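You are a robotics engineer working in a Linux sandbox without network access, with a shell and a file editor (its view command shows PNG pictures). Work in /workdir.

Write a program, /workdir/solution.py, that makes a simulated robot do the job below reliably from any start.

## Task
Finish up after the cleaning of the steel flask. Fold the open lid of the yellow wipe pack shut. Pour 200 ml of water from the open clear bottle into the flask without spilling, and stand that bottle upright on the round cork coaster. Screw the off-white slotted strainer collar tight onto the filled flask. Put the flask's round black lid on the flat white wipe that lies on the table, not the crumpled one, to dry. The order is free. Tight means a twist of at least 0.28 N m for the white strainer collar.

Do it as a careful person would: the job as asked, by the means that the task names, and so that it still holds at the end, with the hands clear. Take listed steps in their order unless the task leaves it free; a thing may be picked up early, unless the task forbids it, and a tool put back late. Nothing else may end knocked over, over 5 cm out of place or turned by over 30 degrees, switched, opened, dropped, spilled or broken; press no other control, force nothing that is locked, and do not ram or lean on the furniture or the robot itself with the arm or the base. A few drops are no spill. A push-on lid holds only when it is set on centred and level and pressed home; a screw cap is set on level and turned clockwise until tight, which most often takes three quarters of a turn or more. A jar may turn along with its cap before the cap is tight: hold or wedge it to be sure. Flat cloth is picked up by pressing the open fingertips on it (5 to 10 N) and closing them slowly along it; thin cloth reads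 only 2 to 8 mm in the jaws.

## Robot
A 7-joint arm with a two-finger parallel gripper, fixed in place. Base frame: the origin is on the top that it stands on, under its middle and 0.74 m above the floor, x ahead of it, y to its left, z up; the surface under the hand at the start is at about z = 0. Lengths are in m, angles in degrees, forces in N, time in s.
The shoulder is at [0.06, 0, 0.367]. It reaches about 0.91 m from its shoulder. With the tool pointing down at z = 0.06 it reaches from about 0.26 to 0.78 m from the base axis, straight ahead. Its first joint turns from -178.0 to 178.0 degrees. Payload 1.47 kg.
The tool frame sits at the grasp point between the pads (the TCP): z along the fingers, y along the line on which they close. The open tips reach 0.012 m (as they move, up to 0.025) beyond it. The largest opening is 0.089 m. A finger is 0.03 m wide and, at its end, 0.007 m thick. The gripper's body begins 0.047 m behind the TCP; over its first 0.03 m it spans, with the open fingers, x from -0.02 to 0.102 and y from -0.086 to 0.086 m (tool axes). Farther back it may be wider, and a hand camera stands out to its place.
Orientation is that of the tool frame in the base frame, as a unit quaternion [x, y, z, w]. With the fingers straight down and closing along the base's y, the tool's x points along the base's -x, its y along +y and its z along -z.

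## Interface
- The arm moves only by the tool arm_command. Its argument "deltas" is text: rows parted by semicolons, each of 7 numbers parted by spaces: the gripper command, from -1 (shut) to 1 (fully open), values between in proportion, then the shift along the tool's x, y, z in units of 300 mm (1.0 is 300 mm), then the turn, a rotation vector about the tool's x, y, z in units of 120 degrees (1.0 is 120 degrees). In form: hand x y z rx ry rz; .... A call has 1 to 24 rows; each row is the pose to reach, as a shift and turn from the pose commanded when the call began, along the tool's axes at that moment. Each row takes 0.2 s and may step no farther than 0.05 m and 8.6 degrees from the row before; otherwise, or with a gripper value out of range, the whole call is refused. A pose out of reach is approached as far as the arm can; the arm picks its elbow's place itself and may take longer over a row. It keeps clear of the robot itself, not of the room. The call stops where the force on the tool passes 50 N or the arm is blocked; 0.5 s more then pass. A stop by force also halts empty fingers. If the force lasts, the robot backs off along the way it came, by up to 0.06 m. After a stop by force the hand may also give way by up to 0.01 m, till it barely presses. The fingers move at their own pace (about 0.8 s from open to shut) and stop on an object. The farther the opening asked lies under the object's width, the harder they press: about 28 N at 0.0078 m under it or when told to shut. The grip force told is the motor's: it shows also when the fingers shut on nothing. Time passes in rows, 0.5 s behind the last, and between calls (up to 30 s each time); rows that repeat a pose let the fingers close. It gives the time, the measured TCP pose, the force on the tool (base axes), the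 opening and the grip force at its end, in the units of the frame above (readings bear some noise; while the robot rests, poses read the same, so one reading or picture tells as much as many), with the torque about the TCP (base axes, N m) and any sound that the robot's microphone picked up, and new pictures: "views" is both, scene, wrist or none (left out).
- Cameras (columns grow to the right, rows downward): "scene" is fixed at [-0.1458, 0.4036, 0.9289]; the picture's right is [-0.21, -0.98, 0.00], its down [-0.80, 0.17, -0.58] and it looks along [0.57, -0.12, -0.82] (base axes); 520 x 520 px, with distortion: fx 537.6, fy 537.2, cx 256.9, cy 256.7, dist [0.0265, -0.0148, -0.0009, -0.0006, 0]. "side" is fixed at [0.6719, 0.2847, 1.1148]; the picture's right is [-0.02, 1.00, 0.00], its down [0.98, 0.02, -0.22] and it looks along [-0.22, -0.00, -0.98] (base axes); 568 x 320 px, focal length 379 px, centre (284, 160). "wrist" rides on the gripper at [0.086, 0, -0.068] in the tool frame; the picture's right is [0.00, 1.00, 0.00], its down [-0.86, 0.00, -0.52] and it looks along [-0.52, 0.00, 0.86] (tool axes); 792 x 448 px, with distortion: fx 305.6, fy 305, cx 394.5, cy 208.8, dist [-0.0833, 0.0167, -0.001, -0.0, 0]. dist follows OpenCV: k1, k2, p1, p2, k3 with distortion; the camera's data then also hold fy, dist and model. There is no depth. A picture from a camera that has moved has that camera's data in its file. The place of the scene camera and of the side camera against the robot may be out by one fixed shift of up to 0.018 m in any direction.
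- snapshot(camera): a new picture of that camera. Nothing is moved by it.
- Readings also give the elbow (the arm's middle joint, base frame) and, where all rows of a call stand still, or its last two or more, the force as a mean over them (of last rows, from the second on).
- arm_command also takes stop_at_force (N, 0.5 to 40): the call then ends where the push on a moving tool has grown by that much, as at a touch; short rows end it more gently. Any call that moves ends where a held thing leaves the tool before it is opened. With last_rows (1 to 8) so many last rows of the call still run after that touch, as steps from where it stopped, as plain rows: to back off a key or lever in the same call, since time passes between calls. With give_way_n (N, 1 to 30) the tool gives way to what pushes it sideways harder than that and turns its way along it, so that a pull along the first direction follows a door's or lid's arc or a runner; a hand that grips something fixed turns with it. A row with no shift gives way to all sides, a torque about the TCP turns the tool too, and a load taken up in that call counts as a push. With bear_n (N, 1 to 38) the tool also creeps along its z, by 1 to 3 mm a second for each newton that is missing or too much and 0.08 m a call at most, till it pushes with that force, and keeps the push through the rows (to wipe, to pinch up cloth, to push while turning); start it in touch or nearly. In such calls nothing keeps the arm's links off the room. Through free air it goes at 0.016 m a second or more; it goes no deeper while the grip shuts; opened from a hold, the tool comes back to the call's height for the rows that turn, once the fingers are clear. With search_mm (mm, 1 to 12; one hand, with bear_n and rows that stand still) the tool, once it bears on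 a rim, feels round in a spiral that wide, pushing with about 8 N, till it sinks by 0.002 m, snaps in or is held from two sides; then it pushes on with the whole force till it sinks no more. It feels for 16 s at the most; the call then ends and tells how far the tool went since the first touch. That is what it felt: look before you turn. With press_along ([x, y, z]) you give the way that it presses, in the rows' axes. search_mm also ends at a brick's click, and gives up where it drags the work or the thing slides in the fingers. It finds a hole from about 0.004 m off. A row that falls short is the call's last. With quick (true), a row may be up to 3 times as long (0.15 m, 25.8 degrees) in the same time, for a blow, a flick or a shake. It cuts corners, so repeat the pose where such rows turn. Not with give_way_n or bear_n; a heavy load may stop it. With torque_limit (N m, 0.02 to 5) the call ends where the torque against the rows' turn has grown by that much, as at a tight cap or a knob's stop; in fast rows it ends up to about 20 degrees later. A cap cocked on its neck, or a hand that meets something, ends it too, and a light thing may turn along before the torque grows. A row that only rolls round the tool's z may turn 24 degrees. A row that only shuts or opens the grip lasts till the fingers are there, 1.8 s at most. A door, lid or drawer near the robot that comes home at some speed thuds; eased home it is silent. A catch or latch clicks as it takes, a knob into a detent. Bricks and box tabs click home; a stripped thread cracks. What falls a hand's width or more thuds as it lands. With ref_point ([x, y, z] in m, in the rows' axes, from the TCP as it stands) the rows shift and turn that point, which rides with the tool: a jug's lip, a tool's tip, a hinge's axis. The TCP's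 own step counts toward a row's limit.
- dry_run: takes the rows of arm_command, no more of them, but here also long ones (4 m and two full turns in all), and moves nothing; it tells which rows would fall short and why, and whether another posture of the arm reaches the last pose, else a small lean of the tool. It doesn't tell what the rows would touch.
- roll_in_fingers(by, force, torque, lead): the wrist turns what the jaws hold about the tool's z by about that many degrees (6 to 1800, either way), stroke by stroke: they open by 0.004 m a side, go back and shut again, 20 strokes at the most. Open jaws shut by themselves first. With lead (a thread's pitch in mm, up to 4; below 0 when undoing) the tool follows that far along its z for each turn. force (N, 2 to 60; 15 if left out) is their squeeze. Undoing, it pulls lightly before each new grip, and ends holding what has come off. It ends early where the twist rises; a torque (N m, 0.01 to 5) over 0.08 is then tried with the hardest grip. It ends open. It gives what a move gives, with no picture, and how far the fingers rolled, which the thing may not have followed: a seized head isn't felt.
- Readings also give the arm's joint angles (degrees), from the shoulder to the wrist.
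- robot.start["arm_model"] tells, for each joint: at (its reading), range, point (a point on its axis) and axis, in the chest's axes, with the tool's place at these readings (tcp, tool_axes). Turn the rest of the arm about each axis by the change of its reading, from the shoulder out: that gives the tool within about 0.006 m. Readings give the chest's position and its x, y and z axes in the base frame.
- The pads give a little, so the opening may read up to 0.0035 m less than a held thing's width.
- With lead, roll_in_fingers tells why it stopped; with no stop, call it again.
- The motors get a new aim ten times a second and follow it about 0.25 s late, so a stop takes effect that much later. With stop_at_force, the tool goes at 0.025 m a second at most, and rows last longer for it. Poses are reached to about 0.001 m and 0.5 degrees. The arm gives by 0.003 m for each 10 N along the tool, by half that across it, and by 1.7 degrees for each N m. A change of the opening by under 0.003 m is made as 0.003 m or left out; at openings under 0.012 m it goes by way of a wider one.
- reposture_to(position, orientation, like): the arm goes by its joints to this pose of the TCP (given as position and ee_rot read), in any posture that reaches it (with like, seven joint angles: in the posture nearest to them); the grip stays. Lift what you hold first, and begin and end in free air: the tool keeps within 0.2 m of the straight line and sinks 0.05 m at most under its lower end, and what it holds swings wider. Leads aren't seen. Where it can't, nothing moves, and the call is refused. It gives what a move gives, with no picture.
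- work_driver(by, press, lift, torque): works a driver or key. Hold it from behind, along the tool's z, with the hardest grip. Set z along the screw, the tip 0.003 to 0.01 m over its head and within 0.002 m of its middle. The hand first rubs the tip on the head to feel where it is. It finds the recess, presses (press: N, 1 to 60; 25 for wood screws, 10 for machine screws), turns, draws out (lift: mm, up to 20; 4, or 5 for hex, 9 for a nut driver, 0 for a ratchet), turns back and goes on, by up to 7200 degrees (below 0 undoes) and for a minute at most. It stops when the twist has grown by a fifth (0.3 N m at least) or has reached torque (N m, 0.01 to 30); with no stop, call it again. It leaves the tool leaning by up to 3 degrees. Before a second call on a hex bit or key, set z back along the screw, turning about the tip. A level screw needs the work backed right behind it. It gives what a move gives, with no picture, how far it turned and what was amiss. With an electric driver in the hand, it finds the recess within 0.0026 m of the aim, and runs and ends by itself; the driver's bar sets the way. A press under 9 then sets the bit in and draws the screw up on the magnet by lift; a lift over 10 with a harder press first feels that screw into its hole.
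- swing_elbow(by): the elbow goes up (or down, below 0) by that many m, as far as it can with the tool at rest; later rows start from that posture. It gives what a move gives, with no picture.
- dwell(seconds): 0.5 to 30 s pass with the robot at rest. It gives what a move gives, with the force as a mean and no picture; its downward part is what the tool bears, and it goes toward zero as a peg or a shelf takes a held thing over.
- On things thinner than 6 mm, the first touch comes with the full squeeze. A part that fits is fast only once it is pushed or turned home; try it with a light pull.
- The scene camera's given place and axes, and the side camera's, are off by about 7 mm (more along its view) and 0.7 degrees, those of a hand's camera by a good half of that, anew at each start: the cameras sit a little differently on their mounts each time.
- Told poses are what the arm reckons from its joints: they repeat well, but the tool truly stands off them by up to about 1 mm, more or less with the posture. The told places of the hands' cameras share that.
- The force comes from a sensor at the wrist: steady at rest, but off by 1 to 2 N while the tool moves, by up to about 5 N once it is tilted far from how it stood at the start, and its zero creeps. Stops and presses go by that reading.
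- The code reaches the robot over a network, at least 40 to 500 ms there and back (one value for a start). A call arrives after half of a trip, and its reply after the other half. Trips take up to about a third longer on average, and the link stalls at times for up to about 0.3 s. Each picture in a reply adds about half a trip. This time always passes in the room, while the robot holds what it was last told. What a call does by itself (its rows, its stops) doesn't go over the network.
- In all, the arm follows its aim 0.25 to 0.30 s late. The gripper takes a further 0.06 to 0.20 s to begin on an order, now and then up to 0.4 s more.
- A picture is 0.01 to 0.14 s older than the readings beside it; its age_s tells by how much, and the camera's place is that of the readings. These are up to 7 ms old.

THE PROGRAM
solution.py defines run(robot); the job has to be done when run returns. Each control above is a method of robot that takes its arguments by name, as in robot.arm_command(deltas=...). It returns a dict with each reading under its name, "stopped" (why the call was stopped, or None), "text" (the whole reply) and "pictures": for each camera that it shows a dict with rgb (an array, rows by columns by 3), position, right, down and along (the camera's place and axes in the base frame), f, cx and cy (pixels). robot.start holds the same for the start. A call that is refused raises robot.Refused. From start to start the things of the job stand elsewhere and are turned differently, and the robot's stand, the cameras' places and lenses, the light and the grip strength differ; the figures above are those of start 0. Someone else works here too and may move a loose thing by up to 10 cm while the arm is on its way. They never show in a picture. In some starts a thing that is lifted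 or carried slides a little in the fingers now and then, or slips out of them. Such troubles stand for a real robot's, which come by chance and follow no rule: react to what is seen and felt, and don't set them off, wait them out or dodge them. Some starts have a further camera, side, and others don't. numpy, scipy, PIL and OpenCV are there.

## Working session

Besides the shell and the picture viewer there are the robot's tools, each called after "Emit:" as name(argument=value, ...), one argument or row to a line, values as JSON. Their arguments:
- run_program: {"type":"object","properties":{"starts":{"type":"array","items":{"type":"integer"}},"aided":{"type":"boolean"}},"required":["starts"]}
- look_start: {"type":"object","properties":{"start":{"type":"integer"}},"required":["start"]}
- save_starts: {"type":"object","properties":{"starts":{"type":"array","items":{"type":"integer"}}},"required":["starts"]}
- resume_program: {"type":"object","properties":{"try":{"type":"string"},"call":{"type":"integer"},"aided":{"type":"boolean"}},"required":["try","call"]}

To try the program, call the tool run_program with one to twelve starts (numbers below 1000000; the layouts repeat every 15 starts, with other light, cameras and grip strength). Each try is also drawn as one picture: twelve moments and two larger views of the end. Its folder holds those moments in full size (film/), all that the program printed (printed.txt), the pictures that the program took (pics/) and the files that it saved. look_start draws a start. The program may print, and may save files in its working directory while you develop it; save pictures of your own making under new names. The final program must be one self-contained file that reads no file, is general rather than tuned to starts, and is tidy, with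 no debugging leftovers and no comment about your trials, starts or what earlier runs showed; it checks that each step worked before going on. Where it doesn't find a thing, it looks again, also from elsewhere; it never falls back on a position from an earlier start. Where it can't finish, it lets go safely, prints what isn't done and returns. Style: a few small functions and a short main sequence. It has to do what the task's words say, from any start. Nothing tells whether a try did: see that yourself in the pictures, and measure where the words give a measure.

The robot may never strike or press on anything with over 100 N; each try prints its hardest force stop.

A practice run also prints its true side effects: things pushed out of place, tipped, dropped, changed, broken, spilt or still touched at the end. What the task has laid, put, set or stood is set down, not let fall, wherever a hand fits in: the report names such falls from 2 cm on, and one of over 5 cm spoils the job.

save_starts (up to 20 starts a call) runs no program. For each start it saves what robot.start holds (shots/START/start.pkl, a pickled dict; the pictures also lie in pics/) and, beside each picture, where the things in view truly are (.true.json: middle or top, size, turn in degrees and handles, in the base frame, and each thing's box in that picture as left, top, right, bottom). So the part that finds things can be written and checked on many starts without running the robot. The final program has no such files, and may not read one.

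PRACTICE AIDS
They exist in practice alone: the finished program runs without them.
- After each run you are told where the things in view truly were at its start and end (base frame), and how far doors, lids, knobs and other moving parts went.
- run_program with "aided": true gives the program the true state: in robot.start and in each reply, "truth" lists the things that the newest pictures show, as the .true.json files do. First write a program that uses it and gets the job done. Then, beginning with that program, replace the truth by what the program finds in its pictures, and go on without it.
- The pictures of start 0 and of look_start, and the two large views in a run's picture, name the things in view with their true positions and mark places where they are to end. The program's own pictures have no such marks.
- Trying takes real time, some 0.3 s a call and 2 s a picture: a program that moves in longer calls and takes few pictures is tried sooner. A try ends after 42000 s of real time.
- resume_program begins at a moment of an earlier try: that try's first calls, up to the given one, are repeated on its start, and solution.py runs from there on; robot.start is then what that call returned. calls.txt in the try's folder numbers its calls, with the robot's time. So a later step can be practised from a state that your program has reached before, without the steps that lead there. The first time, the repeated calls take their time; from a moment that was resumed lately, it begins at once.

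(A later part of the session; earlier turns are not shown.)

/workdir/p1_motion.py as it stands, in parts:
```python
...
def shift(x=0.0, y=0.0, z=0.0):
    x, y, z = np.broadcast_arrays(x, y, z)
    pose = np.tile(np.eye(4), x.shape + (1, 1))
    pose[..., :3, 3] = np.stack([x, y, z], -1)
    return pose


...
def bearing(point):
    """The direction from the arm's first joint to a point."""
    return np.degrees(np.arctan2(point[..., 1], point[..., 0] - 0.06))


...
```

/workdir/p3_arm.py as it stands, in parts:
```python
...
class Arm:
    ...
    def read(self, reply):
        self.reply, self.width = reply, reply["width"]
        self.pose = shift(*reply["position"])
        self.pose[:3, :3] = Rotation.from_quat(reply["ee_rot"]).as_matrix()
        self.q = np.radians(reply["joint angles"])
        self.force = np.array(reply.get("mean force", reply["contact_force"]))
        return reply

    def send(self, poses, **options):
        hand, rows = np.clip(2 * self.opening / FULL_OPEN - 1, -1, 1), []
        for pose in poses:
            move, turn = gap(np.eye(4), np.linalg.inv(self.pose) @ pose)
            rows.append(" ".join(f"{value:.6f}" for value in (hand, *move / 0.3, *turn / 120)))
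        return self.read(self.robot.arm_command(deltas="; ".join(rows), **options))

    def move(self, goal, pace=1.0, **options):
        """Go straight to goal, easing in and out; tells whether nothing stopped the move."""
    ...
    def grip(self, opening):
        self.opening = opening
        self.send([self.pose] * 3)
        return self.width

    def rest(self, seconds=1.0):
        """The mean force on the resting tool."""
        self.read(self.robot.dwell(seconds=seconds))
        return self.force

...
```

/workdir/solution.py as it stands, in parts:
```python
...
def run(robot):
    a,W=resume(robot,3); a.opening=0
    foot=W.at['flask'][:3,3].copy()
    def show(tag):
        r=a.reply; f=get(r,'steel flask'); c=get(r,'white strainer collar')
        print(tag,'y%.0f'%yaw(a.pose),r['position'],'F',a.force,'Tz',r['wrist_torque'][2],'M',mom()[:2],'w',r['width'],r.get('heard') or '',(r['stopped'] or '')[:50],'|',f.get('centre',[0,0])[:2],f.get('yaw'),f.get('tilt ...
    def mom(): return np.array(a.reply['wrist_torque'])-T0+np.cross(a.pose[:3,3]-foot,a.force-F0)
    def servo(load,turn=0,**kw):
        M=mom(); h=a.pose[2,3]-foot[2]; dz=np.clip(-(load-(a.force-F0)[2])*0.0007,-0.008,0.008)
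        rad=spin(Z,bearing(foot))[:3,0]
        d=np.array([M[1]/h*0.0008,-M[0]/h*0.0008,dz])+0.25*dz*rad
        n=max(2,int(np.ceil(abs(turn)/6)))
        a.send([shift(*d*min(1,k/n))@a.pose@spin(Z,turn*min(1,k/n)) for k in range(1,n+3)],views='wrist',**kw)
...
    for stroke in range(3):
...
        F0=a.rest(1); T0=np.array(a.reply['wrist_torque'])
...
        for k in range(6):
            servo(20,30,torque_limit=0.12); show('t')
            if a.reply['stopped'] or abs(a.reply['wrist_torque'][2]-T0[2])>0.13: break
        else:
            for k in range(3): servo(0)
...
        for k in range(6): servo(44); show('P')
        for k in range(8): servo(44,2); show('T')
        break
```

Emit:
resume_program(
  try="008_start3",
  call=38,
  aided=true,
)

```text
start 3: the program ran to its end; ended at 192 s after 56 calls; force stops 0; side effects: none; picture: runs/011_start3/film.png
truly, at the start (base frame, m): wipe pack lid middle [0.571, 0.49, 0.075], turned to 115.0 degrees (shut 0.0, open 150.0); water bottle middle [0.62, 0.131, 0.09], turned 135.0 degrees; steel flask middle [0.602, 0.243, 0.107], turned -31.0 degrees; coaster middle [0.217, 0.469, 0.003], turned -40.0 degrees; black flask lid middle [0.692, 0.319, 0.013], turned 15.0 degrees; folded wipe middle [0.769, 0.155, 0.001], its own corners [[0.769, 0.065, 0.0], [0.677, 0.202, 0.0], [0.734, 0.228, 0.0], [0.77, 0.072, 0.001]], 63% lying open; blue bottle cap middle [0.428, 0.123, 0.159], turned 135.0 degrees
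truly, at the end (base frame, m): wipe pack lid middle [0.609, 0.474, 0.05], turned to -0.0 degrees (shut 0.0, open 150.0); water bottle middle [0.62, 0.131, 0.09], turned 135.0 degrees; steel flask middle [0.612, 0.249, 0.107], turned -84.0 degrees; coaster middle [0.217, 0.469, 0.003], turned -40.0 degrees; black flask lid middle [0.692, 0.319, 0.013], turned 15.0 degrees; folded wipe middle [0.769, 0.155, 0.001], its own corners [[0.769, 0.065, 0.0], [0.677, 0.202, 0.0], [0.734, 0.228, 0.0], [0.77, 0.072, 0.001]], 63% lying open; white strainer collar middle [0.611, 0.25, 0.216], turned -4.0 degrees; blue bottle cap middle [0.428, 0.123, 0.159], turned 135.0 degrees; frosted bottle middle [0.428, 0.123, 0.082], turned 135.0 degrees; used toothpick middle [0.781, 0.283, 0.001], turned 111.0 degrees; crumpled wipe middle [0.782, 0.362, 0.008], its own corners [[0.846, 0.331, 0.005], [0.806, 0.411, 0.01], [0.712, 0.401, 0.009], [0.831, 0.292, 0.003]], 51% lying open; wet wipe pack middle [0.609, 0.475, 0.026], turned 67.0 degrees; flat remote power key middle [0.622, 0.017, 0.014], slid to -0.0 (shut 0.0, open 0.001); flat remote number three key middle [0.633, 0.009, 0.014], slid to -0.0 (shut 0.0, open 0.001); flat remote number six key middle [0.642, 0.002, 0.014], slid to -0.0 (shut 0.0, open 0.001); flat remote number nine key middle [0.652, -0.006, 0.014], slid to -0.0 (shut 0.0, open 0.001)
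truly, parts that move: wipe pack lid turns from 0 (shut) to 150 (open) degrees: 115 at the start, -0 to 115 on the way, -0 at the end; flat remote power key slides from 0 (shut) to 1 (open) mm: -0 at the start, -0 to -0 on the way, -0 at the end; flat remote number three key slides from 0 (shut) to 1 (open) mm: -0 at the start, -0 to -0 on the way, -0 at the end; flat remote number six key slides from 0 (shut) to 1 (open) mm: -0 at the start, -0 to -0 on the way, -0 at the end; flat remote number nine key slides from 0 (shut) to 1 (open) mm: -0 at the start, -0 to -0 on the way, -0 at the end
0.5989, 0.2418, 0.2601] F [-2.22 -0.71 11.48] Tz 0.01 M [ 0.203 -0.251] w 0.0477   | [0.594, 0.241] -18.0 1 0.219 -36.0
t y-35 [0.599, 0.2428, 0.2585] F [ 0.35  1.3  15.78] Tz -0.03 M [-0.257  0.209] w 0.0496   | [0.597, 0.244] -33.0 0 0.218 -66.0
t y-65 [0.599, 0.2412, 0.2592] F [-2.75 -1.39 21.03] Tz 0.03 M [ 0.415 -0.399] w 0.0451   | [0.597, 0.245] -33.0 0 0.218 -96.0
t y-96 [0.5983, 0.2404, 0.2586] F [-2.55 -1.75 20.18] Tz 0.04 M [ 0.442 -0.424] w 0.0456   | [0.597, 0.245] -34.0 0 0.218 -126.0
t y-125 [0.5971, 0.2418, 0.2583] F [-0.33  2.35 17.31] Tz 0.01 M [-0.466  0.021] w 0.0456   | [0.599, 0.247] -42.0 0 0.217 -156.0
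t y-156 [0.5972, 0.2427, 0.2577] F [-0.38  2.11 18.45] Tz 0.01 M [-0.427  0.052] w 0.0461   | [0.602, 0.246] -48.0 0 0.217 174.0
up y-156 [0.5986, 0.243, 0.2757] F [-0.1  0.2 -0.2] Tz 0.0 M [ 0.022 -0.037] w 0.0472   | [0.602, 0.247] -48.0 0 0.217 174.0
touch y24 [0.6024, 0.2428, 0.2589] F [-0.4 -0.2  0.9] Tz 0.0 M [ 0.118 -0.05 ] w 0.0472  stopped in row 4: the force on the tool changed by | [0.602, 0.247] -48.0 0 0.217 174.0
p y24 [0.6019, 0.242, 0.2584] F [-1.98 -1.08 10.12] Tz 0.02 M [ 0.275 -0.277] w 0.048   | [0.602, 0.247] -48.0 0 0.217 174.0
p y25 [0.6009, 0.2409, 0.2558] F [-2.83 -1.61 18.02] Tz -0.01 M [ 0.309 -0.59 ] w 0.0544   | [0.604, 0.247] -48.0 1 0.217 174.0
p y24 [0.5961, 0.2402, 0.2476] F [-0.8 -0.3  3.3] Tz -0.01 M [ 0.139 -0.065] w 0.0488  stopped in row 3: the held thing left the tool; th | [0.608, 0.25] -48.0 3 0.218 173.0
p y24 [0.5963, 0.2404, 0.2453] F [-1.31 -0.38 10.31] Tz 0.0 M [ 0.18 -0.32] w 0.0456   | [0.608, 0.25] -48.0 3 0.218 173.0
t y-5 [0.5934, 0.2404, 0.2428] F [-1.48  1.31 14.02] Tz 0.05 M [-0.201 -0.266] w 0.0467   | [0.606, 0.247] -57.0 3 0.218 146.0
t y-35 [0.5936, 0.2409, 0.2409] F [-0.08  2.07 15.9 ] Tz 0.07 M [-0.339 -0.043] w 0.0525   | [0.609, 0.245] -70.0 4 0.218 116.0
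t y-65 [0.5933, 0.2418, 0.24] F [ 0.51  1.24 18.85] Tz 0.06 M [-0.277  0.059] w 0.0536   | [0.607, 0.242] -71.0 6 0.218 87.0
t y-96 [0.5937, 0.2417, 0.2398] F [ 0.17  0.54 18.85] Tz 0.06 M [-0.311  0.16 ] w 0.0536   | [0.604, 0.24] -71.0 7 0.218 57.0
t y-126 [0.5937, 0.2423, 0.2393] F [-0.4   0.47 20.45] Tz 0.08 M [-0.253  0.276] w 0.0541   | [0.6, 0.241] -72.0 8 0.217 27.0
t y-155 [0.5943, 0.244, 0.2394] F [-0.3   0.56 20.57] Tz 0.07 M [-0.07   0.399] w 0.0541   | [0.599, 0.242] -82.0 9 0.217 -2.0
up y-155 [0.5995, 0.2451, 0.2635] F [-0.2 -0.1  0. ] Tz 0.01 M [ 0.114 -0.007] w 0.0472   | [0.611, 0.249] -84.0 2 0.216 -4.0
```

```bash
cd /workdir && R=$(ls -d runs/* | tail -1); echo $R; head -n -12 $R/printed.txt | cut -c1-300
```

```text
runs/011_start3
touch y24 [0.6012, 0.2431, 0.2628] F [-0.6 -0.3  0.8] Tz -0.01 M [ 0.073 -0.066] w 0.0472  stopped in row 3: the force on the tool changed by | [0.599, 0.239] 1.0 0 0.221 170.0
p y24 [0.6007, 0.2431, 0.2624] F [-2.01 -1.02 10.87] Tz 0.01 M [ 0.162 -0.242] w 0.048   | [0.599, 0.239] 1.0 0 0.221 170.0
p y24 [0.6001, 0.2431, 0.2627] F [-3.04 -1.2  18.35] Tz 0.01 M [ 0.221 -0.482] w 0.0445   | [0.6, 0.24] 1.0 1 0.221 170.0
p y24 [0.5988, 0.2422, 0.2624] F [-3.03 -1.71 20.65] Tz 0.01 M [ 0.346 -0.368] w 0.0448   | [0.599, 0.239] 1.0 0 0.221 170.0
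p y24 [0.5978, 0.2413, 0.2624] F [-1.92 -1.02 18.81] Tz 0.0 M [ 0.179 -0.194] w 0.0445   | [0.599, 0.239] 1.0 0 0.221 170.0
t y-5 [0.5981, 0.2414, 0.262] F [-0.08  1.16 18.6 ] Tz 0.04 M [-0.37   0.042] w 0.0445   | [0.599, 0.239] 1.0 0 0.221 140.0
t y-36 [0.5992, 0.2411, 0.2616] F [ 1.04 -0.11 18.65] Tz 0.05 M [-0.233  0.275] w 0.0445   | [0.599, 0.239] 1.0 0 0.22 110.0
t y-66 [0.6004, 0.2402, 0.2611] F [ 1.73 -2.01 19.96] Tz 0.04 M [0.123 0.574] w 0.0448   | [0.599, 0.239] 1.0 0 0.22 80.0
t y-96 [0.6007, 0.2387, 0.2607] F [-0.69 -3.12 21.3 ] Tz 0.05 M [0.396 0.119] w 0.0448   | [0.599, 0.239] 1.0 0 0.219 50.0
t y-126 [0.6001, 0.2375, 0.2606] F [-1.35 -3.33 19.63] Tz 0.04 M [ 0.514 -0.014] w 0.0448   | [0.599, 0.239] 1.0 0 0.219 20.0
t y-156 [0.5997, 0.2373, 0.2603] F [-3.41 -1.6  21.24] Tz 0.02 M [ 0.159 -0.498] w 0.0448   | [0.599, 0.24] 0.0 0 0.219 -10.0
up y-156 [0.5976, 0.2369, 0.2769] F [-0.2  0.1 -0.1] Tz 0.0 M [-0.042  0.04 ] w 0.0467   | [0.598, 0.239] 0.0 0 0.219 -10.0
touch y24 [0.6018, 0.2431, 0.2605] F [-0.1 -0.2  0.4] Tz 0.01 M [ 0.135 -0.016] w 0.0467  stopped in row 4: the force on the tool changed by | [0.598, 0.239] 0.0 0 0.219 -10.0
p y24 [0.6016, 0.2428, 0.2598] F [-0.36  0.02  9.58] Tz 0.01 M [-0.004  0.12 ] w 0.0477   | [0.599, 0.239] 0.0 0 0.219 -10.0
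p y24 [0.6015, 0.2431, 0.2606] F [-3.34 -1.11 19.32] Tz -0.02 M [ 0.284 -0.421] w 0.044   | [0.599, 0.24] 0.0 1 0.219 -10.0
p y24 [0.6, 0.2418, 0.2584] F [-2.93 -0.51 18.7 ] Tz -0.02 M [ 0.131 -0.499] w 0.0509   | [0.599, 0.239] 0.0 0 0.219 -10.0
p y24 [0.5994, 0.2421, 0.2613] F [0.3 0.  2.1] Tz 0.0 M [0.061 0.115] w 0.0429  stopped in row 2: the held thing left the tool; th | [0.599, 0.239] 0.0 0 0.219 -10.0
t y-6 [0.5989, 0.2418, 0.2601] F [-2.22 -0.71 11.48] Tz 0.01 M [ 0.203 -0.251] w 0.0477   | [0.594, 0.241] -18.0 1 0.219 -36.0
t y-35 [0.599, 0.2428, 0.2585] F [ 0.35  1.3  15.78] Tz -0.03 M [-0.257  0.209] w 0.0496   | [0.597, 0.244] -33.0 0 0.218 -66.0
t y-65 [0.599, 0.2412, 0.2592] F [-2.75 -1.39 21.03] Tz 0.03 M [ 0.415 -0.399] w 0.0451   | [0.597, 0.245] -33.0 0 0.218 -96.0
t y-96 [0.5983, 0.2404, 0.2586] F [-2.55 -1.75 20.18] Tz 0.04 M [ 0.442 -0.424] w 0.0456   | [0.597, 0.245] -34.0 0 0.218 -126.0
t y-125 [0.5971, 0.2418, 0.2583] F [-0.33  2.35 17.31] Tz 0.01 M [-0.466  0.021] w 0.0456   | [0.599, 0.247] -42.0 0 0.217 -156.0
t y-156 [0.5972, 0.2427, 0.2577] F [-0.38  2.11 18.45] Tz 0.01 M [-0.427  0.052] w 0.0461   | [0.602, 0.246] -48.0 0 0.217 174.0
up y-156 [0.5986, 0.243, 0.2757] F [-0.1  0.2 -0.2] Tz 0.0 M [ 0.022 -0.037] w 0.0472   | [0.602, 0.247] -48.0 0 0.217 174.0
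```

```bash
cd /workdir
python3 - <<'E'
s=open('solution.py').read()
s=s[:s.index("    a.grip(0.075)")]
s+='''    a.grip(0.08); a.go(shift(0,0,0.05)@a.pose); a.grip(0.016)
    for stroke in range(3):
        g=W.at['flask']@shift(0,0,0.239+0.025+0.004)@aim(bearing(foot)+ 90,90.); a.go(shift(0,0,0.005)@g,g)
        F0=a.rest(1); T0=np.array(a.reply['wrist_torque'])
        a.move(shift(0,0,-0.04)@g,0.2,stop_at_force=3,views='wrist'); show('touch')
        a.grip(0.0888); a.send([a.pose]*3,views='wrist'); show('spread')
        for k in range(3): servo(20); show('p')
        for k in range(6):
            servo(20,30,torque_limit=0.12); show('t')
            if a.reply['stopped'] or abs(a.reply['wrist_torque'][2]-T0[2])>0.13: break
        else:
            for k in range(3): servo(0)
            a.grip(0.016); a.move(shift(0,0,0.03)@a.pose,views='wrist'); show('up'); continue
        for k in range(6): servo(44); show('P')
        for k in range(8): servo(44,2); show('T')
        break
'''
open('solution.py','w').write(s)
E
```

```text
(no output)
```

Emit:
resume_program(
  try="008_start3",
  call=38,
  aided=true,
)

```text
start 3: the program ran to its end; ended at 203 s after 65 calls; force stops 0; side effects: flask is still touched; flask collar is still touched; picture: runs/012_start3/film.png
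truly, at the start (base frame, m): wipe pack lid middle [0.571, 0.49, 0.075], turned to 115.0 degrees (shut 0.0, open 150.0); water bottle middle [0.62, 0.131, 0.09], turned 135.0 degrees; steel flask middle [0.602, 0.243, 0.107], turned -31.0 degrees; coaster middle [0.217, 0.469, 0.003], turned -40.0 degrees; black flask lid middle [0.692, 0.319, 0.013], turned 15.0 degrees; folded wipe middle [0.769, 0.155, 0.001], its own corners [[0.769, 0.065, 0.0], [0.677, 0.202, 0.0], [0.734, 0.228, 0.0], [0.77, 0.072, 0.001]], 63% lying open; blue bottle cap middle [0.428, 0.123, 0.159], turned 135.0 degrees
truly, at the end (base frame, m): wipe pack lid middle [0.609, 0.474, 0.05], turned to -0.0 degrees (shut 0.0, open 150.0); water bottle middle [0.62, 0.131, 0.09], turned 135.0 degrees; steel flask middle [0.608, 0.227, 0.134], turned -170.0 degrees; coaster middle [0.217, 0.469, 0.003], turned -40.0 degrees; black flask lid middle [0.692, 0.319, 0.013], turned 15.0 degrees; folded wipe middle [0.769, 0.155, 0.001], its own corners [[0.769, 0.065, 0.0], [0.677, 0.202, 0.0], [0.734, 0.228, 0.0], [0.77, 0.072, 0.001]], 63% lying open; white strainer collar middle [0.607, 0.227, 0.247], turned -173.0 degrees; blue bottle cap middle [0.428, 0.123, 0.159], turned 135.0 degrees; frosted bottle middle [0.428, 0.123, 0.082], turned 135.0 degrees; used toothpick middle [0.781, 0.283, 0.001], turned 111.0 degrees; crumpled wipe middle [0.782, 0.362, 0.008], its own corners [[0.846, 0.331, 0.005], [0.806, 0.411, 0.01], [0.712, 0.401, 0.009], [0.831, 0.292, 0.003]], 51% lying open; wet wipe pack middle [0.609, 0.475, 0.026], turned 67.0 degrees; flat remote power key middle [0.622, 0.017, 0.014], slid to -0.0 (shut 0.0, open 0.001); flat remote number three key middle [0.633, 0.009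, 0.014], slid to -0.0 (shut 0.0, open 0.001); flat remote number six key middle [0.642, 0.002, 0.014], slid to -0.0 (shut 0.0, open 0.001); flat remote number nine key middle [0.652, -0.006, 0.014], slid to -0.0 (shut 0.0, open 0.001)
truly, parts that move: wipe pack lid turns from 0 (shut) to 150 (open) degrees: 115 at the start, -0 to 115 on the way, -0 at the end; flat remote power key slides from 0 (shut) to 1 (open) mm: -0 at the start, -0 to -0 on the way, -0 at the end; flat remote number three key slides from 0 (shut) to 1 (open) mm: -0 at the start, -0 to -0 on the way, -0 at the end; flat remote number six key slides from 0 (shut) to 1 (open) mm: -0 at the start, -0 to -0 on the way, -0 at the end; flat remote number nine key slides from 0 (shut) to 1 (open) mm: -0 at the start, -0 to -0 on the way, -0 at the end; flat remote number two key slides from 0 (shut) to 1 (open) mm: -0 at the start, -0 to -0 on the way, -0 at the end
0.204] F [-0.07  0.26 -0.22] Tz 0.0 M [-0.045  0.028] w 0.0883   | [0.593, 0.25] 130.0 0 0.221 -92.0
t y-6 [0.5939, 0.2404, 0.1962] F [-0.22  0.2  -0.13] Tz 0.0 M [-0.043 -0.005] w 0.0883   | [0.593, 0.25] 130.0 0 0.221 -92.0
t y-36 [0.5935, 0.2404, 0.1923] F [-0.08  0.36  5.53] Tz 0.0 M [-0.108  0.181] w 0.0883   | [0.594, 0.251] 121.0 0 0.221 -105.0
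t y-66 [0.595, 0.2414, 0.1921] F [-0.52  0.96 15.8 ] Tz 0.02 M [-0.391  0.196] w 0.0883   | [0.601, 0.25] 104.0 0 0.22 -135.0
t y-96 [0.5961, 0.2429, 0.192] F [-0.06  0.76 16.79] Tz 0.02 M [-0.374  0.31 ] w 0.0883   | [0.606, 0.247] 94.0 0 0.22 -165.0
t y-126 [0.598, 0.2443, 0.1915] F [ 0.21  0.91 16.81] Tz 0.01 M [-0.365  0.394] w 0.0883   | [0.609, 0.243] 84.0 0 0.22 165.0
t y-156 [0.6, 0.2466, 0.1914] F [ 0.83  1.27 16.61] Tz 0.02 M [-0.29   0.323] w 0.0883   | [0.61, 0.24] 78.0 1 0.22 135.0
up y-156 [0.6008, 0.2471, 0.2245] F [ 0.   0.  -2.8] Tz 0.0 M [0.076 0.048] w 0.0643   | [0.605, 0.239] 78.0 0 0.247 135.0
touch y24 [0.6017, 0.2426, 0.2287] F [-0.1  0.1 -2.8] Tz 0.0 M [-0.018  0.004] w 0.0643   | [0.597, 0.251] -102.0 0 0.251 -45.0
spread y24 [0.6017, 0.2426, 0.2287] F [-0.23  0.22 -0.13] Tz 0.0 M [-0.047 -0.044] w 0.0888   | [0.597, 0.252] -102.0 0 0.22 -44.0
p y24 [0.5996, 0.242, 0.2207] F [-0.06 -0.03 -0.13] Tz 0.0 M [0.039 0.029] w 0.0888   | [0.597, 0.252] -102.0 0 0.22 -44.0
p y24 [0.5975, 0.2414, 0.2127] F [ 0.   -0.03  0.15] Tz 0.0 M [0.066 0.048] w 0.0888   | [0.597, 0.252] -102.0 0 0.22 -44.0
p y24 [0.5968, 0.2399, 0.2045] F [-0.08 -0.06  0.  ] Tz 0.0 M [0.058 0.031] w 0.0888   | [0.597, 0.252] -102.0 0 0.22 -44.0
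t y-6 [0.5939, 0.2386, 0.1969] F [-0.09 -0.01  0.16] Tz 0.0 M [0.034 0.048] w 0.0888   | [0.597, 0.252] -102.0 0 0.22 -44.0
t y-36 [0.5934, 0.2384, 0.1914] F [-0.05  0.29  4.32] Tz 0.01 M [-0.133  0.012] w 0.0888   | [0.599, 0.251] -110.0 0 0.22 -53.0
t y-66 [0.5951, 0.2395, 0.191] F [ 0.07  0.64 14.35] Tz 0.04 M [-0.298  0.253] w 0.0888   | [0.607, 0.248] -129.0 0 0.219 -83.0
t y-96 [0.5964, 0.2407, 0.1911] F [-0.01  0.76 16.7 ] Tz 0.03 M [-0.306  0.249] w 0.0888   | [0.611, 0.243] -143.0 0 0.219 -113.0
t y-126 [0.5978, 0.242, 0.1908] F [ 1.   1.1 16.2] Tz 0.04 M [-0.435  0.192] w 0.0888   | [0.613, 0.237] -155.0 1 0.219 -143.0
t y-156 [0.6002, 0.2426, 0.1911] F [ 2.75 -0.2  16.71] Tz 0.07 M [-0.136  0.263] w 0.0888   | [0.612, 0.23] -170.0 2 0.219 -173.0
up y-156 [0.6003, 0.2433, 0.2252] F [-0.1  0.1 -2.5] Tz 0.0 M [0.042 0.035] w 0.0627   | [0.608, 0.227] -170.0 1 0.247 -173.0
```

```bash
cd /workdir && R=$(ls -d runs/* | tail -1); echo $R; head -n -12 $R/printed.txt | cut -c1-300
```

```text
runs/012_start3
touch y24 [0.6021, 0.2433, 0.2495] F [-0.9 -0.1  0.7] Tz 0.0 M [-0.025 -0.102] w 0.016  stopped in row 6: the force on the tool changed by | [0.602, 0.243] -31.0 0 0.221 135.0
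spread y24 [0.6022, 0.2433, 0.2493] F [-0.16  0.01 -0.33] Tz 0.01 M [-0.052  0.132] w 0.0888   | [0.6, 0.243] -30.0 0 0.221 136.0
p y24 [0.6006, 0.2428, 0.2416] F [-0.24  0.03 -0.29] Tz 0.0 M [-0.066  0.091] w 0.0888   | [0.6, 0.243] -30.0 0 0.221 136.0
p y24 [0.5996, 0.2421, 0.2333] F [-0.3   0.   -0.07] Tz 0.0 M [-0.048  0.065] w 0.0888   | [0.6, 0.243] -30.0 0 0.221 136.0
p y24 [0.5978, 0.2419, 0.2253] F [-0.26  0.05 -0.03] Tz 0.0 M [-0.068  0.083] w 0.0888   | [0.6, 0.243] -30.0 0 0.221 136.0
t y-6 [0.5961, 0.2407, 0.2177] F [0.   0.12 0.04] Tz 0.01 M [-0.093  0.159] w 0.0888   | [0.6, 0.243] -30.0 0 0.221 136.0
t y-36 [0.5948, 0.2402, 0.2093] F [-0.04 -0.01 -0.1 ] Tz 0.0 M [-0.063  0.156] w 0.0888   | [0.6, 0.243] -30.0 0 0.221 136.0
t y-66 [0.5939, 0.2398, 0.2013] F [-0.13 -0.12 -0.1 ] Tz 0.0 M [0.01  0.115] w 0.0888   | [0.6, 0.243] -30.0 0 0.221 136.0
t y-96 [0.5924, 0.2392, 0.1936] F [-0.2   0.11 -0.15] Tz 0.0 M [-0.094  0.098] w 0.0888   | [0.6, 0.243] -30.0 0 0.221 136.0
t y-126 [0.5937, 0.2395, 0.1927] F [0.6  0.64 8.93] Tz 0.01 M [-0.228  0.428] w 0.0888   | [0.602, 0.24] -47.0 0 0.221 114.0
t y-156 [0.5958, 0.2414, 0.1925] F [ 0.81  1.22 17.84] Tz 0.04 M [-0.507  0.644] w 0.0888   | [0.603, 0.238] -53.0 0 0.221 84.0
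up y-156 [0.5969, 0.2424, 0.223] F [-0.1  0.1 -2.7] Tz 0.0 M [-0.068  0.145] w 0.0688   | [0.601, 0.237] -53.0 1 0.249 84.0
touch y24 [0.6018, 0.2439, 0.228] F [-0.1  0.  -2.6] Tz 0.01 M [ 0.036 -0.005] w 0.0685   | [0.597, 0.25] 127.0 1 0.254 -96.0
spread y24 [0.6018, 0.2436, 0.228] F [-0.12  0.16 -0.16] Tz 0.0 M [ 0.011 -0.009] w 0.0883   | [0.593, 0.25] 130.0 0 0.221 -92.0
p y24 [0.5997, 0.2424, 0.2203] F [-0.13  0.11 -0.21] Tz 0.0 M [-0.01  -0.015] w 0.0883   | [0.593, 0.25] 130.0 0 0.221 -92.0
p y24 [0.5981, 0.2418, 0.2119] F [-0.08  0.18 -0.29] Tz 0.0 M [-0.006  0.02 ] w 0.0883   | [0.593, 0.25] 130.0 0 0.221 -92.0
p y24 [0.596, 0.2405, 0.204] F [-0.07  0.26 -0.22] Tz 0.0 M [-0.045  0.028] w 0.0883   | [0.593, 0.25] 130.0 0 0.221 -92.0
t y-6 [0.5939, 0.2404, 0.1962] F [-0.22  0.2  -0.13] Tz 0.0 M [-0.043 -0.005] w 0.0883   | [0.593, 0.25] 130.0 0 0.221 -92.0
t y-36 [0.5935, 0.2404, 0.1923] F [-0.08  0.36  5.53] Tz 0.0 M [-0.108  0.181] w 0.0883   | [0.594, 0.251] 121.0 0 0.221 -105.0
t y-66 [0.595, 0.2414, 0.1921] F [-0.52  0.96 15.8 ] Tz 0.02 M [-0.391  0.196] w 0.0883   | [0.601, 0.25] 104.0 0 0.22 -135.0
t y-96 [0.5961, 0.2429, 0.192] F [-0.06  0.76 16.79] Tz 0.02 M [-0.374  0.31 ] w 0.0883   | [0.606, 0.247] 94.0 0 0.22 -165.0
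t y-126 [0.598, 0.2443, 0.1915] F [ 0.21  0.91 16.81] Tz 0.01 M [-0.365  0.394] w 0.0883   | [0.609, 0.243] 84.0 0 0.22 165.0
t y-156 [0.6, 0.2466, 0.1914] F [ 0.83  1.27 16.61] Tz 0.02 M [-0.29   0.323] w 0.0883   | [0.61, 0.24] 78.0 1 0.22 135.0
up y-156 [0.6008, 0.2471, 0.2245] F [ 0.   0.  -2.8] Tz 0.0 M [0.076 0.048] w 0.0643   | [0.605, 0.239] 78.0 0 0.247 135.0
```

```bash
cd /workdir
python3 - <<'E'
s=open('solution.py').read()
s=s[:s.index("    a.grip(0.08); a.go(shift(0,0,0.05)")]
s+='''    F0=np.array([-0.3,0,-0.1]); T0=np.array([0,-0.02,0.]); done=False
    for stroke in range(4):
        a.grip(0.078); g=W.at['flask']@shift(0,0,0.227-0.002*stroke)@aim(bearing(foot)+ 120,90.); a.go(g)
        F0=a.rest(1); T0=np.array(a.reply['wrist_torque']); a.grip(0)
        for k in range(4): servo(18); show('p')
        for k in range(8):
            servo(18,30,torque_limit=0.09); show('t')
            if a.reply['stopped'] or abs(a.reply['wrist_torque'][2]-T0[2])>0.12: done=True; break
        for k in range(4): servo(0)
        show('e')
        if done: break
    a.grip(0.08); a.send([a.pose],views='wrist'); show('open')
    g=W.at['flask']@shift(0,0,0.235-0.047+0.008)@aim(bearing(foot),90.); a.go(g)
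    F0=a.rest(1); T0=np.array(a.reply['wrist_torque'])
    a.move(shift(0,0,-0.02)@g,0.2,stop_at_force=3,views='wrist'); show('touch')
    for k in range(8): servo(44); show('P')
    for k in range(10): servo(44,2); show('T')
'''
open('solution.py','w').write(s)
E
```

```text
(no output)
```

Emit:
resume_program(
  try="008_start3",
  call=38,
  aided=true,
)

```text
start 3: the program crashed; ended at 197 s after 86 calls; force stops 0; side effects: none; picture: runs/013_start3/film.png
truly, at the start (base frame, m): wipe pack lid middle [0.571, 0.49, 0.075], turned to 115.0 degrees (shut 0.0, open 150.0); water bottle middle [0.62, 0.131, 0.09], turned 135.0 degrees; steel flask middle [0.602, 0.243, 0.107], turned -31.0 degrees; coaster middle [0.217, 0.469, 0.003], turned -40.0 degrees; black flask lid middle [0.692, 0.319, 0.013], turned 15.0 degrees; folded wipe middle [0.769, 0.155, 0.001], its own corners [[0.769, 0.065, 0.0], [0.677, 0.202, 0.0], [0.734, 0.228, 0.0], [0.77, 0.072, 0.001]], 63% lying open; blue bottle cap middle [0.428, 0.123, 0.159], turned 135.0 degrees
truly, at the end (base frame, m): wipe pack lid middle [0.609, 0.474, 0.05], turned to -0.0 degrees (shut 0.0, open 150.0); water bottle middle [0.62, 0.131, 0.09], turned 135.0 degrees; steel flask middle [0.6, 0.249, 0.107], turned -32.0 degrees; coaster middle [0.217, 0.469, 0.003], turned -40.0 degrees; black flask lid middle [0.692, 0.319, 0.013], turned 15.0 degrees; folded wipe middle [0.769, 0.155, 0.001], its own corners [[0.769, 0.065, 0.0], [0.677, 0.202, 0.0], [0.734, 0.228, 0.0], [0.77, 0.072, 0.001]], 63% lying open; white strainer collar middle [0.6, 0.249, 0.218], turned -104.0 degrees; blue bottle cap middle [0.428, 0.123, 0.159], turned 135.0 degrees; frosted bottle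 middle [0.428, 0.123, 0.082], turned 135.0 degrees; used toothpick middle [0.781, 0.283, 0.001], turned 111.0 degrees; crumpled wipe middle [0.782, 0.362, 0.008], its own corners [[0.846, 0.331, 0.005], [0.806, 0.411, 0.01], [0.712, 0.401, 0.009], [0.831, 0.292, 0.003]], 51% lying open; wet wipe pack middle [0.609, 0.475, 0.026], turned 67.0 degrees; flat remote power key middle [0.622, 0.017, 0.014], slid to -0.0 (shut 0.0, open 0.001); flat remote number three key middle [0.633, 0.009, 0.014], slid to -0.0 (shut 0.0, open 0.001); flat remote number six key middle [0.642, 0.002, 0.014], slid to -0.0 (shut 0.0, open 0.001); flat remote number nine key middle [0.652, -0.006, 0.014], slid to -0.0 (shut 0.0, open 0.001)
truly, parts that move: wipe pack lid turns from 0 (shut) to 150 (open) degrees: 115 at the start, -0 to 115 on the way, -0 at the end; flat remote power key slides from 0 (shut) to 1 (open) mm: -0 at the start, -0 to -0 on the way, -0 at the end; flat remote number three key slides from 0 (shut) to 1 (open) mm: -0 at the start, -0 to -0 on the way, -0 at the end; flat remote number six key slides from 0 (shut) to 1 (open) mm: -0 at the start, -0 to -0 on the way, -0 at the end; flat remote number nine key slides from 0 (shut) to 1 (open) mm: -0 at the start, -0 to -0 on the way, -0 at the end; flat remote number two key slides from 0 (shut) to 1 (open) mm: -0 at the start, -0 to -0 on the way, -0 at the end
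2, 0.2265] F [-3.1 -0.7 18.3] Tz -0.01 M [ 0.131 -0.566] w 0.0632   | [0.601, 0.247] -33.0 0 0.218 -105.0
t y81 [0.6028, 0.2462, 0.2265] F [-3.  -0.7 18.2] Tz -0.01 M [ 0.131 -0.533] w 0.0632   | [0.601, 0.247] -33.0 0 0.218 -105.0
t y81 [0.6024, 0.2462, 0.2265] F [ 0.2  0.2 17.8] Tz 0.02 M [-0.154  0.149] w 0.0632   | [0.601, 0.247] -33.0 0 0.218 -105.0
t y81 [0.6024, 0.2462, 0.2265] F [-0.1 -0.1 17.9] Tz 0.0 M [-0.046  0.091] w 0.0632   | [0.601, 0.247] -33.0 0 0.218 -105.0
t y81 [0.6024, 0.2462, 0.2265] F [-0.2  0.  17.9] Tz 0.01 M [-0.089  0.059] w 0.0632   | [0.601, 0.247] -33.0 0 0.218 -105.0
t y81 [0.6024, 0.2462, 0.2265] F [-0.1  0.1 17.9] Tz 0.0 M [-0.121  0.091] w 0.0632   | [0.601, 0.247] -33.0 0 0.218 -105.0
t y81 [0.6024, 0.2462, 0.2265] F [-0.2  0.1 18. ] Tz 0.0 M [-0.131  0.059] w 0.0632   | [0.601, 0.247] -33.0 0 0.218 -105.0
t y81 [0.6024, 0.2462, 0.2265] F [-0.2  0.  17.9] Tz 0.01 M [-0.089  0.049] w 0.0632   | [0.601, 0.247] -33.0 0 0.218 -105.0
e y81 [0.6022, 0.2483, 0.2266] F [-0.02  0.29  0.16] Tz 0.01 M [-0.081 -0.043] w 0.0632   | [0.6, 0.249] -32.0 0 0.218 -104.0
open y81 [0.6022, 0.2483, 0.2265] F [-0.11  0.04  0.21] Tz 0.01 M [ 0.006 -0.014] w 0.0803   | [0.6, 0.249] -32.0 0 0.218 -104.0
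Traceback (most recent call last):
  File "solution.py", line 29, in run
    g=W.at['flask']@shift(0,0,0.235-0.047+0.008)@aim(bearing(foot),90.); a.go(g)
                                                                         ~~~~^^^
  File "/workdir/p3_arm.py", line 40, in go
    if not self.move(goal, pace):
           ~~~~~~~~~^^^^^^^^^^^^
  File "/workdir/p3_arm.py", line 34, in move
    if self.send([between(start, goal, (call + share) / calls) for share in ease], **options)["stopped"]:
       ~~~~~~~~~^^^^^^^^^^^^^^^^^^^^^^^^^^^^^^^^^^^^^^^^^^^^^^^^^^^^^^^^^^^^^^^^^^^^^^^^^^^^^
  File "/workdir/p3_arm.py", line 25, in send
    return self.read(self.robot.arm_command(deltas="; ".join(rows), **options))
                     ~~~~~~~~~~~~~~~~~~~~~~^^^^^^^^^^^^^^^^^^^^^^^^^^^^^^^^^^^
Refused: row 1 steps farther than a row can; nothing moved
```

```bash
cd /workdir && R=$(ls -d runs/* | tail -1); echo $R; head -n -12 $R/printed.txt | cut -c1-300
```

```text
runs/013_start3
p y54 [0.6019, 0.2435, 0.2271] F [-0.62  0.37 10.47] Tz -0.02 M [-0.3    0.183] w 0.0632   | [0.602, 0.243] -31.0 0 0.221 135.0
p y54 [0.6018, 0.2438, 0.2274] F [-3.69 -2.13 18.02] Tz 0.0 M [ 0.168 -0.453] w 0.0632   | [0.602, 0.243] -31.0 0 0.221 135.0
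p y54 [0.6018, 0.2438, 0.2274] F [-0.06 -0.51 16.63] Tz 0.01 M [-0.252  0.352] w 0.0632   | [0.602, 0.243] -31.0 0 0.221 135.0
p y54 [0.6018, 0.2438, 0.2273] F [-2.   -2.11 17.38] Tz 0.02 M [ 0.132 -0.129] w 0.0632   | [0.602, 0.243] -31.0 0 0.221 135.0
t y24 [0.602, 0.2439, 0.227] F [-0.07 -0.18 16.22] Tz 0.05 M [-0.246  0.346] w 0.0632   | [0.602, 0.243] -31.0 0 0.22 106.0
t y-6 [0.6023, 0.2437, 0.2263] F [-2.7  -2.08 18.36] Tz 0.06 M [ 0.322 -0.085] w 0.0632   | [0.602, 0.243] -31.0 0 0.22 76.0
t y-36 [0.6024, 0.2435, 0.2259] F [-2.06 -0.78 16.91] Tz 0.07 M [ 0.174 -0.09 ] w 0.0632   | [0.602, 0.243] -31.0 0 0.22 46.0
t y-66 [0.6027, 0.2432, 0.2257] F [-1.05 -1.1  16.42] Tz 0.06 M [ 0.07  -0.087] w 0.0632   | [0.602, 0.243] -31.0 0 0.219 16.0
t y-96 [0.6028, 0.2429, 0.2253] F [ 0.4   0.88 15.41] Tz 0.04 M [-0.521  0.069] w 0.0632   | [0.603, 0.243] -31.0 0 0.219 -14.0
t y-126 [0.6031, 0.2433, 0.2247] F [-2.54 -2.74 19.55] Tz 0.05 M [ 0.47  -0.361] w 0.0632   | [0.603, 0.244] -32.0 0 0.219 -44.0
t y-156 [0.602, 0.2428, 0.2245] F [ 1.15  0.48 15.99] Tz 0.02 M [-0.352  0.46 ] w 0.0632   | [0.602, 0.243] -32.0 0 0.218 -74.0
t y174 [0.6026, 0.2428, 0.2239] F [-1.12 -2.2  18.06] Tz 0.06 M [0.428 0.18 ] w 0.0632   | [0.603, 0.243] -33.0 0 0.218 -104.0
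e y174 [0.6021, 0.242, 0.224] F [-0.02  0.78 -0.1 ] Tz 0.02 M [-0.096  0.007] w 0.0632   | [0.602, 0.243] -33.0 0 0.218 -104.0
p y80 [0.6017, 0.2424, 0.2254] F [ 0.98  0.07 11.47] Tz 0.01 M [-0.082  0.356] w 0.0632   | [0.602, 0.243] -33.0 0 0.218 -105.0
p y80 [0.6027, 0.2427, 0.2253] F [ 0.35  0.21 17.82] Tz 0.01 M [-0.192  0.268] w 0.0632   | [0.602, 0.243] -33.0 0 0.218 -105.0
p y80 [0.6027, 0.2427, 0.2252] F [-2.23 -1.48 18.62] Tz 0.04 M [ 0.198 -0.354] w 0.0632   | [0.602, 0.243] -33.0 0 0.218 -105.0
p y80 [0.6027, 0.2427, 0.2252] F [ 0.36  0.23 16.85] Tz 0.0 M [-0.176  0.211] w 0.0632   | [0.602, 0.243] -33.0 0 0.218 -105.0
t y80 [0.6027, 0.2427, 0.2252] F [ 0.1  0.  16.6] Tz -0.02 M [-0.154  0.132] w 0.0632   | [0.602, 0.243] -33.0 0 0.218 -105.0
t y80 [0.6027, 0.2427, 0.2252] F [ 0.4  0.  16.5] Tz 0.0 M [-0.174  0.2  ] w 0.0632   | [0.602, 0.243] -33.0 0 0.218 -105.0
t y80 [0.6027, 0.2427, 0.2252] F [ 0.5  0.  16.5] Tz 0.0 M [-0.164  0.232] w 0.0632   | [0.602, 0.243] -33.0 0 0.218 -105.0
t y80 [0.6027, 0.2427, 0.2252] F [ 0.4  0.  16.5] Tz 0.0 M [-0.164  0.21 ] w 0.0632   | [0.602, 0.243] -33.0 0 0.218 -105.0
t y80 [0.6027, 0.2427, 0.2252] F [ 0.3  0.1 16.6] Tz 0.0 M [-0.197  0.167] w 0.0632   | [0.602, 0.243] -33.0 0 0.218 -105.0
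t y80 [0.6027, 0.2427, 0.2252] F [ 0.4  0.  16.6] Tz 0.0 M [-0.154  0.2  ] w 0.0632   | [0.602, 0.243] -33.0 0 0.218 -105.0
t y80 [0.6027, 0.2427, 0.2252] F [ 0.5  0.  16.7] Tz 0.0 M [-0.165  0.222] w 0.0632   | [0.602, 0.243] -33.0 0 0.218 -105.0
t y80 [0.6027, 0.2427, 0.2252] F [ 0.4  0.  16.6] Tz 0.0 M [-0.154  0.2  ] w 0.0632   | [0.602, 0.243] -33.0 0 0.218 -105.0
e y80 [0.603, 0.2435, 0.2254] F [-0.06  0.49 -0.15] Tz 0.0 M [-0.01   0.028] w 0.0632   | [0.602, 0.244] -33.0 0 0.218 -105.0
p y80 [0.6022, 0.2431, 0.2256] F [ 0.26  1.6  12.06] Tz -0.01 M [-0.427  0.202] w 0.0632   | [0.601, 0.244] -33.0 0 0.218 -105.0
p y80 [0.6026, 0.2438, 0.2255] F [ 0.93  1.07 17.36] Tz 0.01 M [-0.425  0.355] w 0.0632   | [0.601, 0.244] -33.0 0 0.218 -105.0
p y80 [0.6033, 0.2441, 0.2254] F [-3.66 -1.24 19.9 ] Tz 0.0 M [ 0.074 -0.665] w 0.0632   | [0.602, 0.244] -33.0 0 0.218 -105.0
p y80 [0.603, 0.2441, 0.2254] F [ 1.8  -0.18 16.31] Tz 0.01 M [-0.169  0.535] w 0.0632   | [0.602, 0.244] -33.0 0 0.218 -105.0
t y80 [0.603, 0.2441, 0.2254] F [ 1.8 -0.2 16.3] Tz 0.02 M [-0.164  0.535] w 0.0632   | [0.602, 0.244] -33.0 0 0.218 -105.0
t y80 [0.603, 0.2441, 0.2254] F [ 1.8 -0.2 16.3] Tz 0.02 M [-0.144  0.515] w 0.0632   | [0.602, 0.244] -33.0 0 0.218 -105.0
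t y80 [0.603, 0.2441, 0.2254] F [ 1.8 -0.2 16.3] Tz 0.03 M [-0.154  0.515] w 0.0632   | [0.602, 0.244] -33.0 0 0.218 -105.0
t y80 [0.603, 0.2441, 0.2254] F [ 1.8 -0.2 16.3] Tz 0.02 M [-0.154  0.515] w 0.0632   | [0.602, 0.244] -33.0 0 0.218 -105.0
t y80 [0.603, 0.2441, 0.2254] F [ 1.8 -0.2 16.3] Tz 0.02 M [-0.144  0.505] w 0.0632   | [0.602, 0.245] -33.0 0 0.218 -105.0
t y80 [0.603, 0.2441, 0.2254] F [ 1.8 -0.2 16.3] Tz 0.02 M [-0.154  0.505] w 0.0632   | [0.602, 0.245] -33.0 0 0.218 -105.0
t y80 [0.603, 0.2441, 0.2254] F [ 1.8 -0.2 16.2] Tz 0.03 M [-0.144  0.505] w 0.0632   | [0.602, 0.245] -33.0 0 0.218 -105.0
t y80 [0.603, 0.2441, 0.2254] F [ 1.8 -0.1 16.3] Tz 0.03 M [-0.177  0.495] w 0.0632   | [0.602, 0.245] -33.0 0 0.218 -105.0
e y81 [0.6026, 0.2462, 0.2255] F [-0.04 -0.69 -0.21] Tz -0.02 M [-0.012 -0.023] w 0.0632   | [0.601, 0.247] -33.0 0 0.218 -105.0
p y81 [0.6023, 0.246, 0.2265] F [ 0.88  0.9  11.97] Tz 0.0 M [-0.174  0.357] w 0.0632   | [0.601, 0.247] -33.0 0 0.218 -105.0
p y81 [0.6024, 0.2461, 0.2265] F [-1.31  0.7  17.92] Tz -0.01 M [-0.169 -0.103] w 0.0632   | [0.601, 0.247] -33.0 0 0.218 -105.0
p y81 [0.6023, 0.2461, 0.2265] F [ 0.73  0.24 18.89] Tz 0.02 M [-0.062  0.341] w 0.0632   | [0.601, 0.247] -33.0 0 0.218 -105.0
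p y81 [0.6028, 0.2462, 0.2265] F [-3.09 -0.73 18.36] Tz 0.0 M [ 0.128 -0.553] w 0.0632   | [0.601, 0.247] -33.0 0 0.218 -105.0
t y81 [0.6028, 0.2462, 0.2265] F [-3.1 -0.7 18.3] Tz -0.01 M [ 0.131 -0.566] w 0.0632   | [0.601, 0.247] -33.0 0 0.218 -105.0
t y81 [0.6028, 0.2462, 0.2265] F [-3.  -0.7 18.2] Tz -0.01 M [ 0.131 -0.533] w 0.0632   | [0.601, 0.247] -33.0 0 0.218 -105.0
t y81 [0.6024, 0.2462, 0.2265] F [ 0.2  0.2 17.8] Tz 0.02 M [-0.154  0.149] w 0.0632   | [0.601, 0.247] -33.0 0 0.218 -105.0
t y81 [0.6024, 0.2462, 0.2265] F [-0.1 -0.1 17.9] Tz 0.0 M [-0.046  0.091] w 0.0632   | [0.601, 0.247] -33.0 0 0.218 -105.0
t y81 [0.6024, 0.2462, 0.2265] F [-0.2  0.  17.9] Tz 0.01 M [-0.089  0.059] w 0.0632   | [0.601, 0.247] -33.0 0 0.218 -105.0
t y81 [0.6024, 0.2462, 0.2265] F [-0.1  0.1 17.9] Tz 0.0 M [-0.121  0.091] w 0.0632   | [0.601, 0.247] -33.0 0 0.218 -105.0
t y81 [0.6024, 0.2462, 0.2265] F [-0.2  0.1 18. ] Tz 0.0 M [-0.131  0.059] w 0.0632   | [0.601, 0.247] -33.0 0 0.218 -105.0
t y81 [0.6024, 0.2462, 0.2265] F [-0.2  0.  17.9] Tz 0.01 M [-0.089  0.049] w 0.0632   | [0.601, 0.247] -33.0 0 0.218 -105.0
e y81 [0.6022, 0.2483, 0.2266] F [-0.02  0.29  0.16] Tz 0.01 M [-0.081 -0.043] w 0.0632   | [0.6, 0.249] -32.0 0 0.218 -104.0
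open y81 [0.6022, 0.2483, 0.2265] F [-0.11  0.04  0.21] Tz 0.01 M [ 0.006 -0.014] w 0.0803   | [0.6, 0.249] -32.0 0 0.218 -104.0
Traceback (most recent call last):
  File "solution.py", line 29, in run
    g=W.at['flask']@shift(0,0,0.235-0.047+0.008)@aim(bearing(foot),90.); a.go(g)
                                                                         ~~~~^^^
  File "/workdir/p3_arm.py", line 40, in go
    if not self.move(goal, pace):
           ~~~~~~~~~^^^^^^^^^^^^
```

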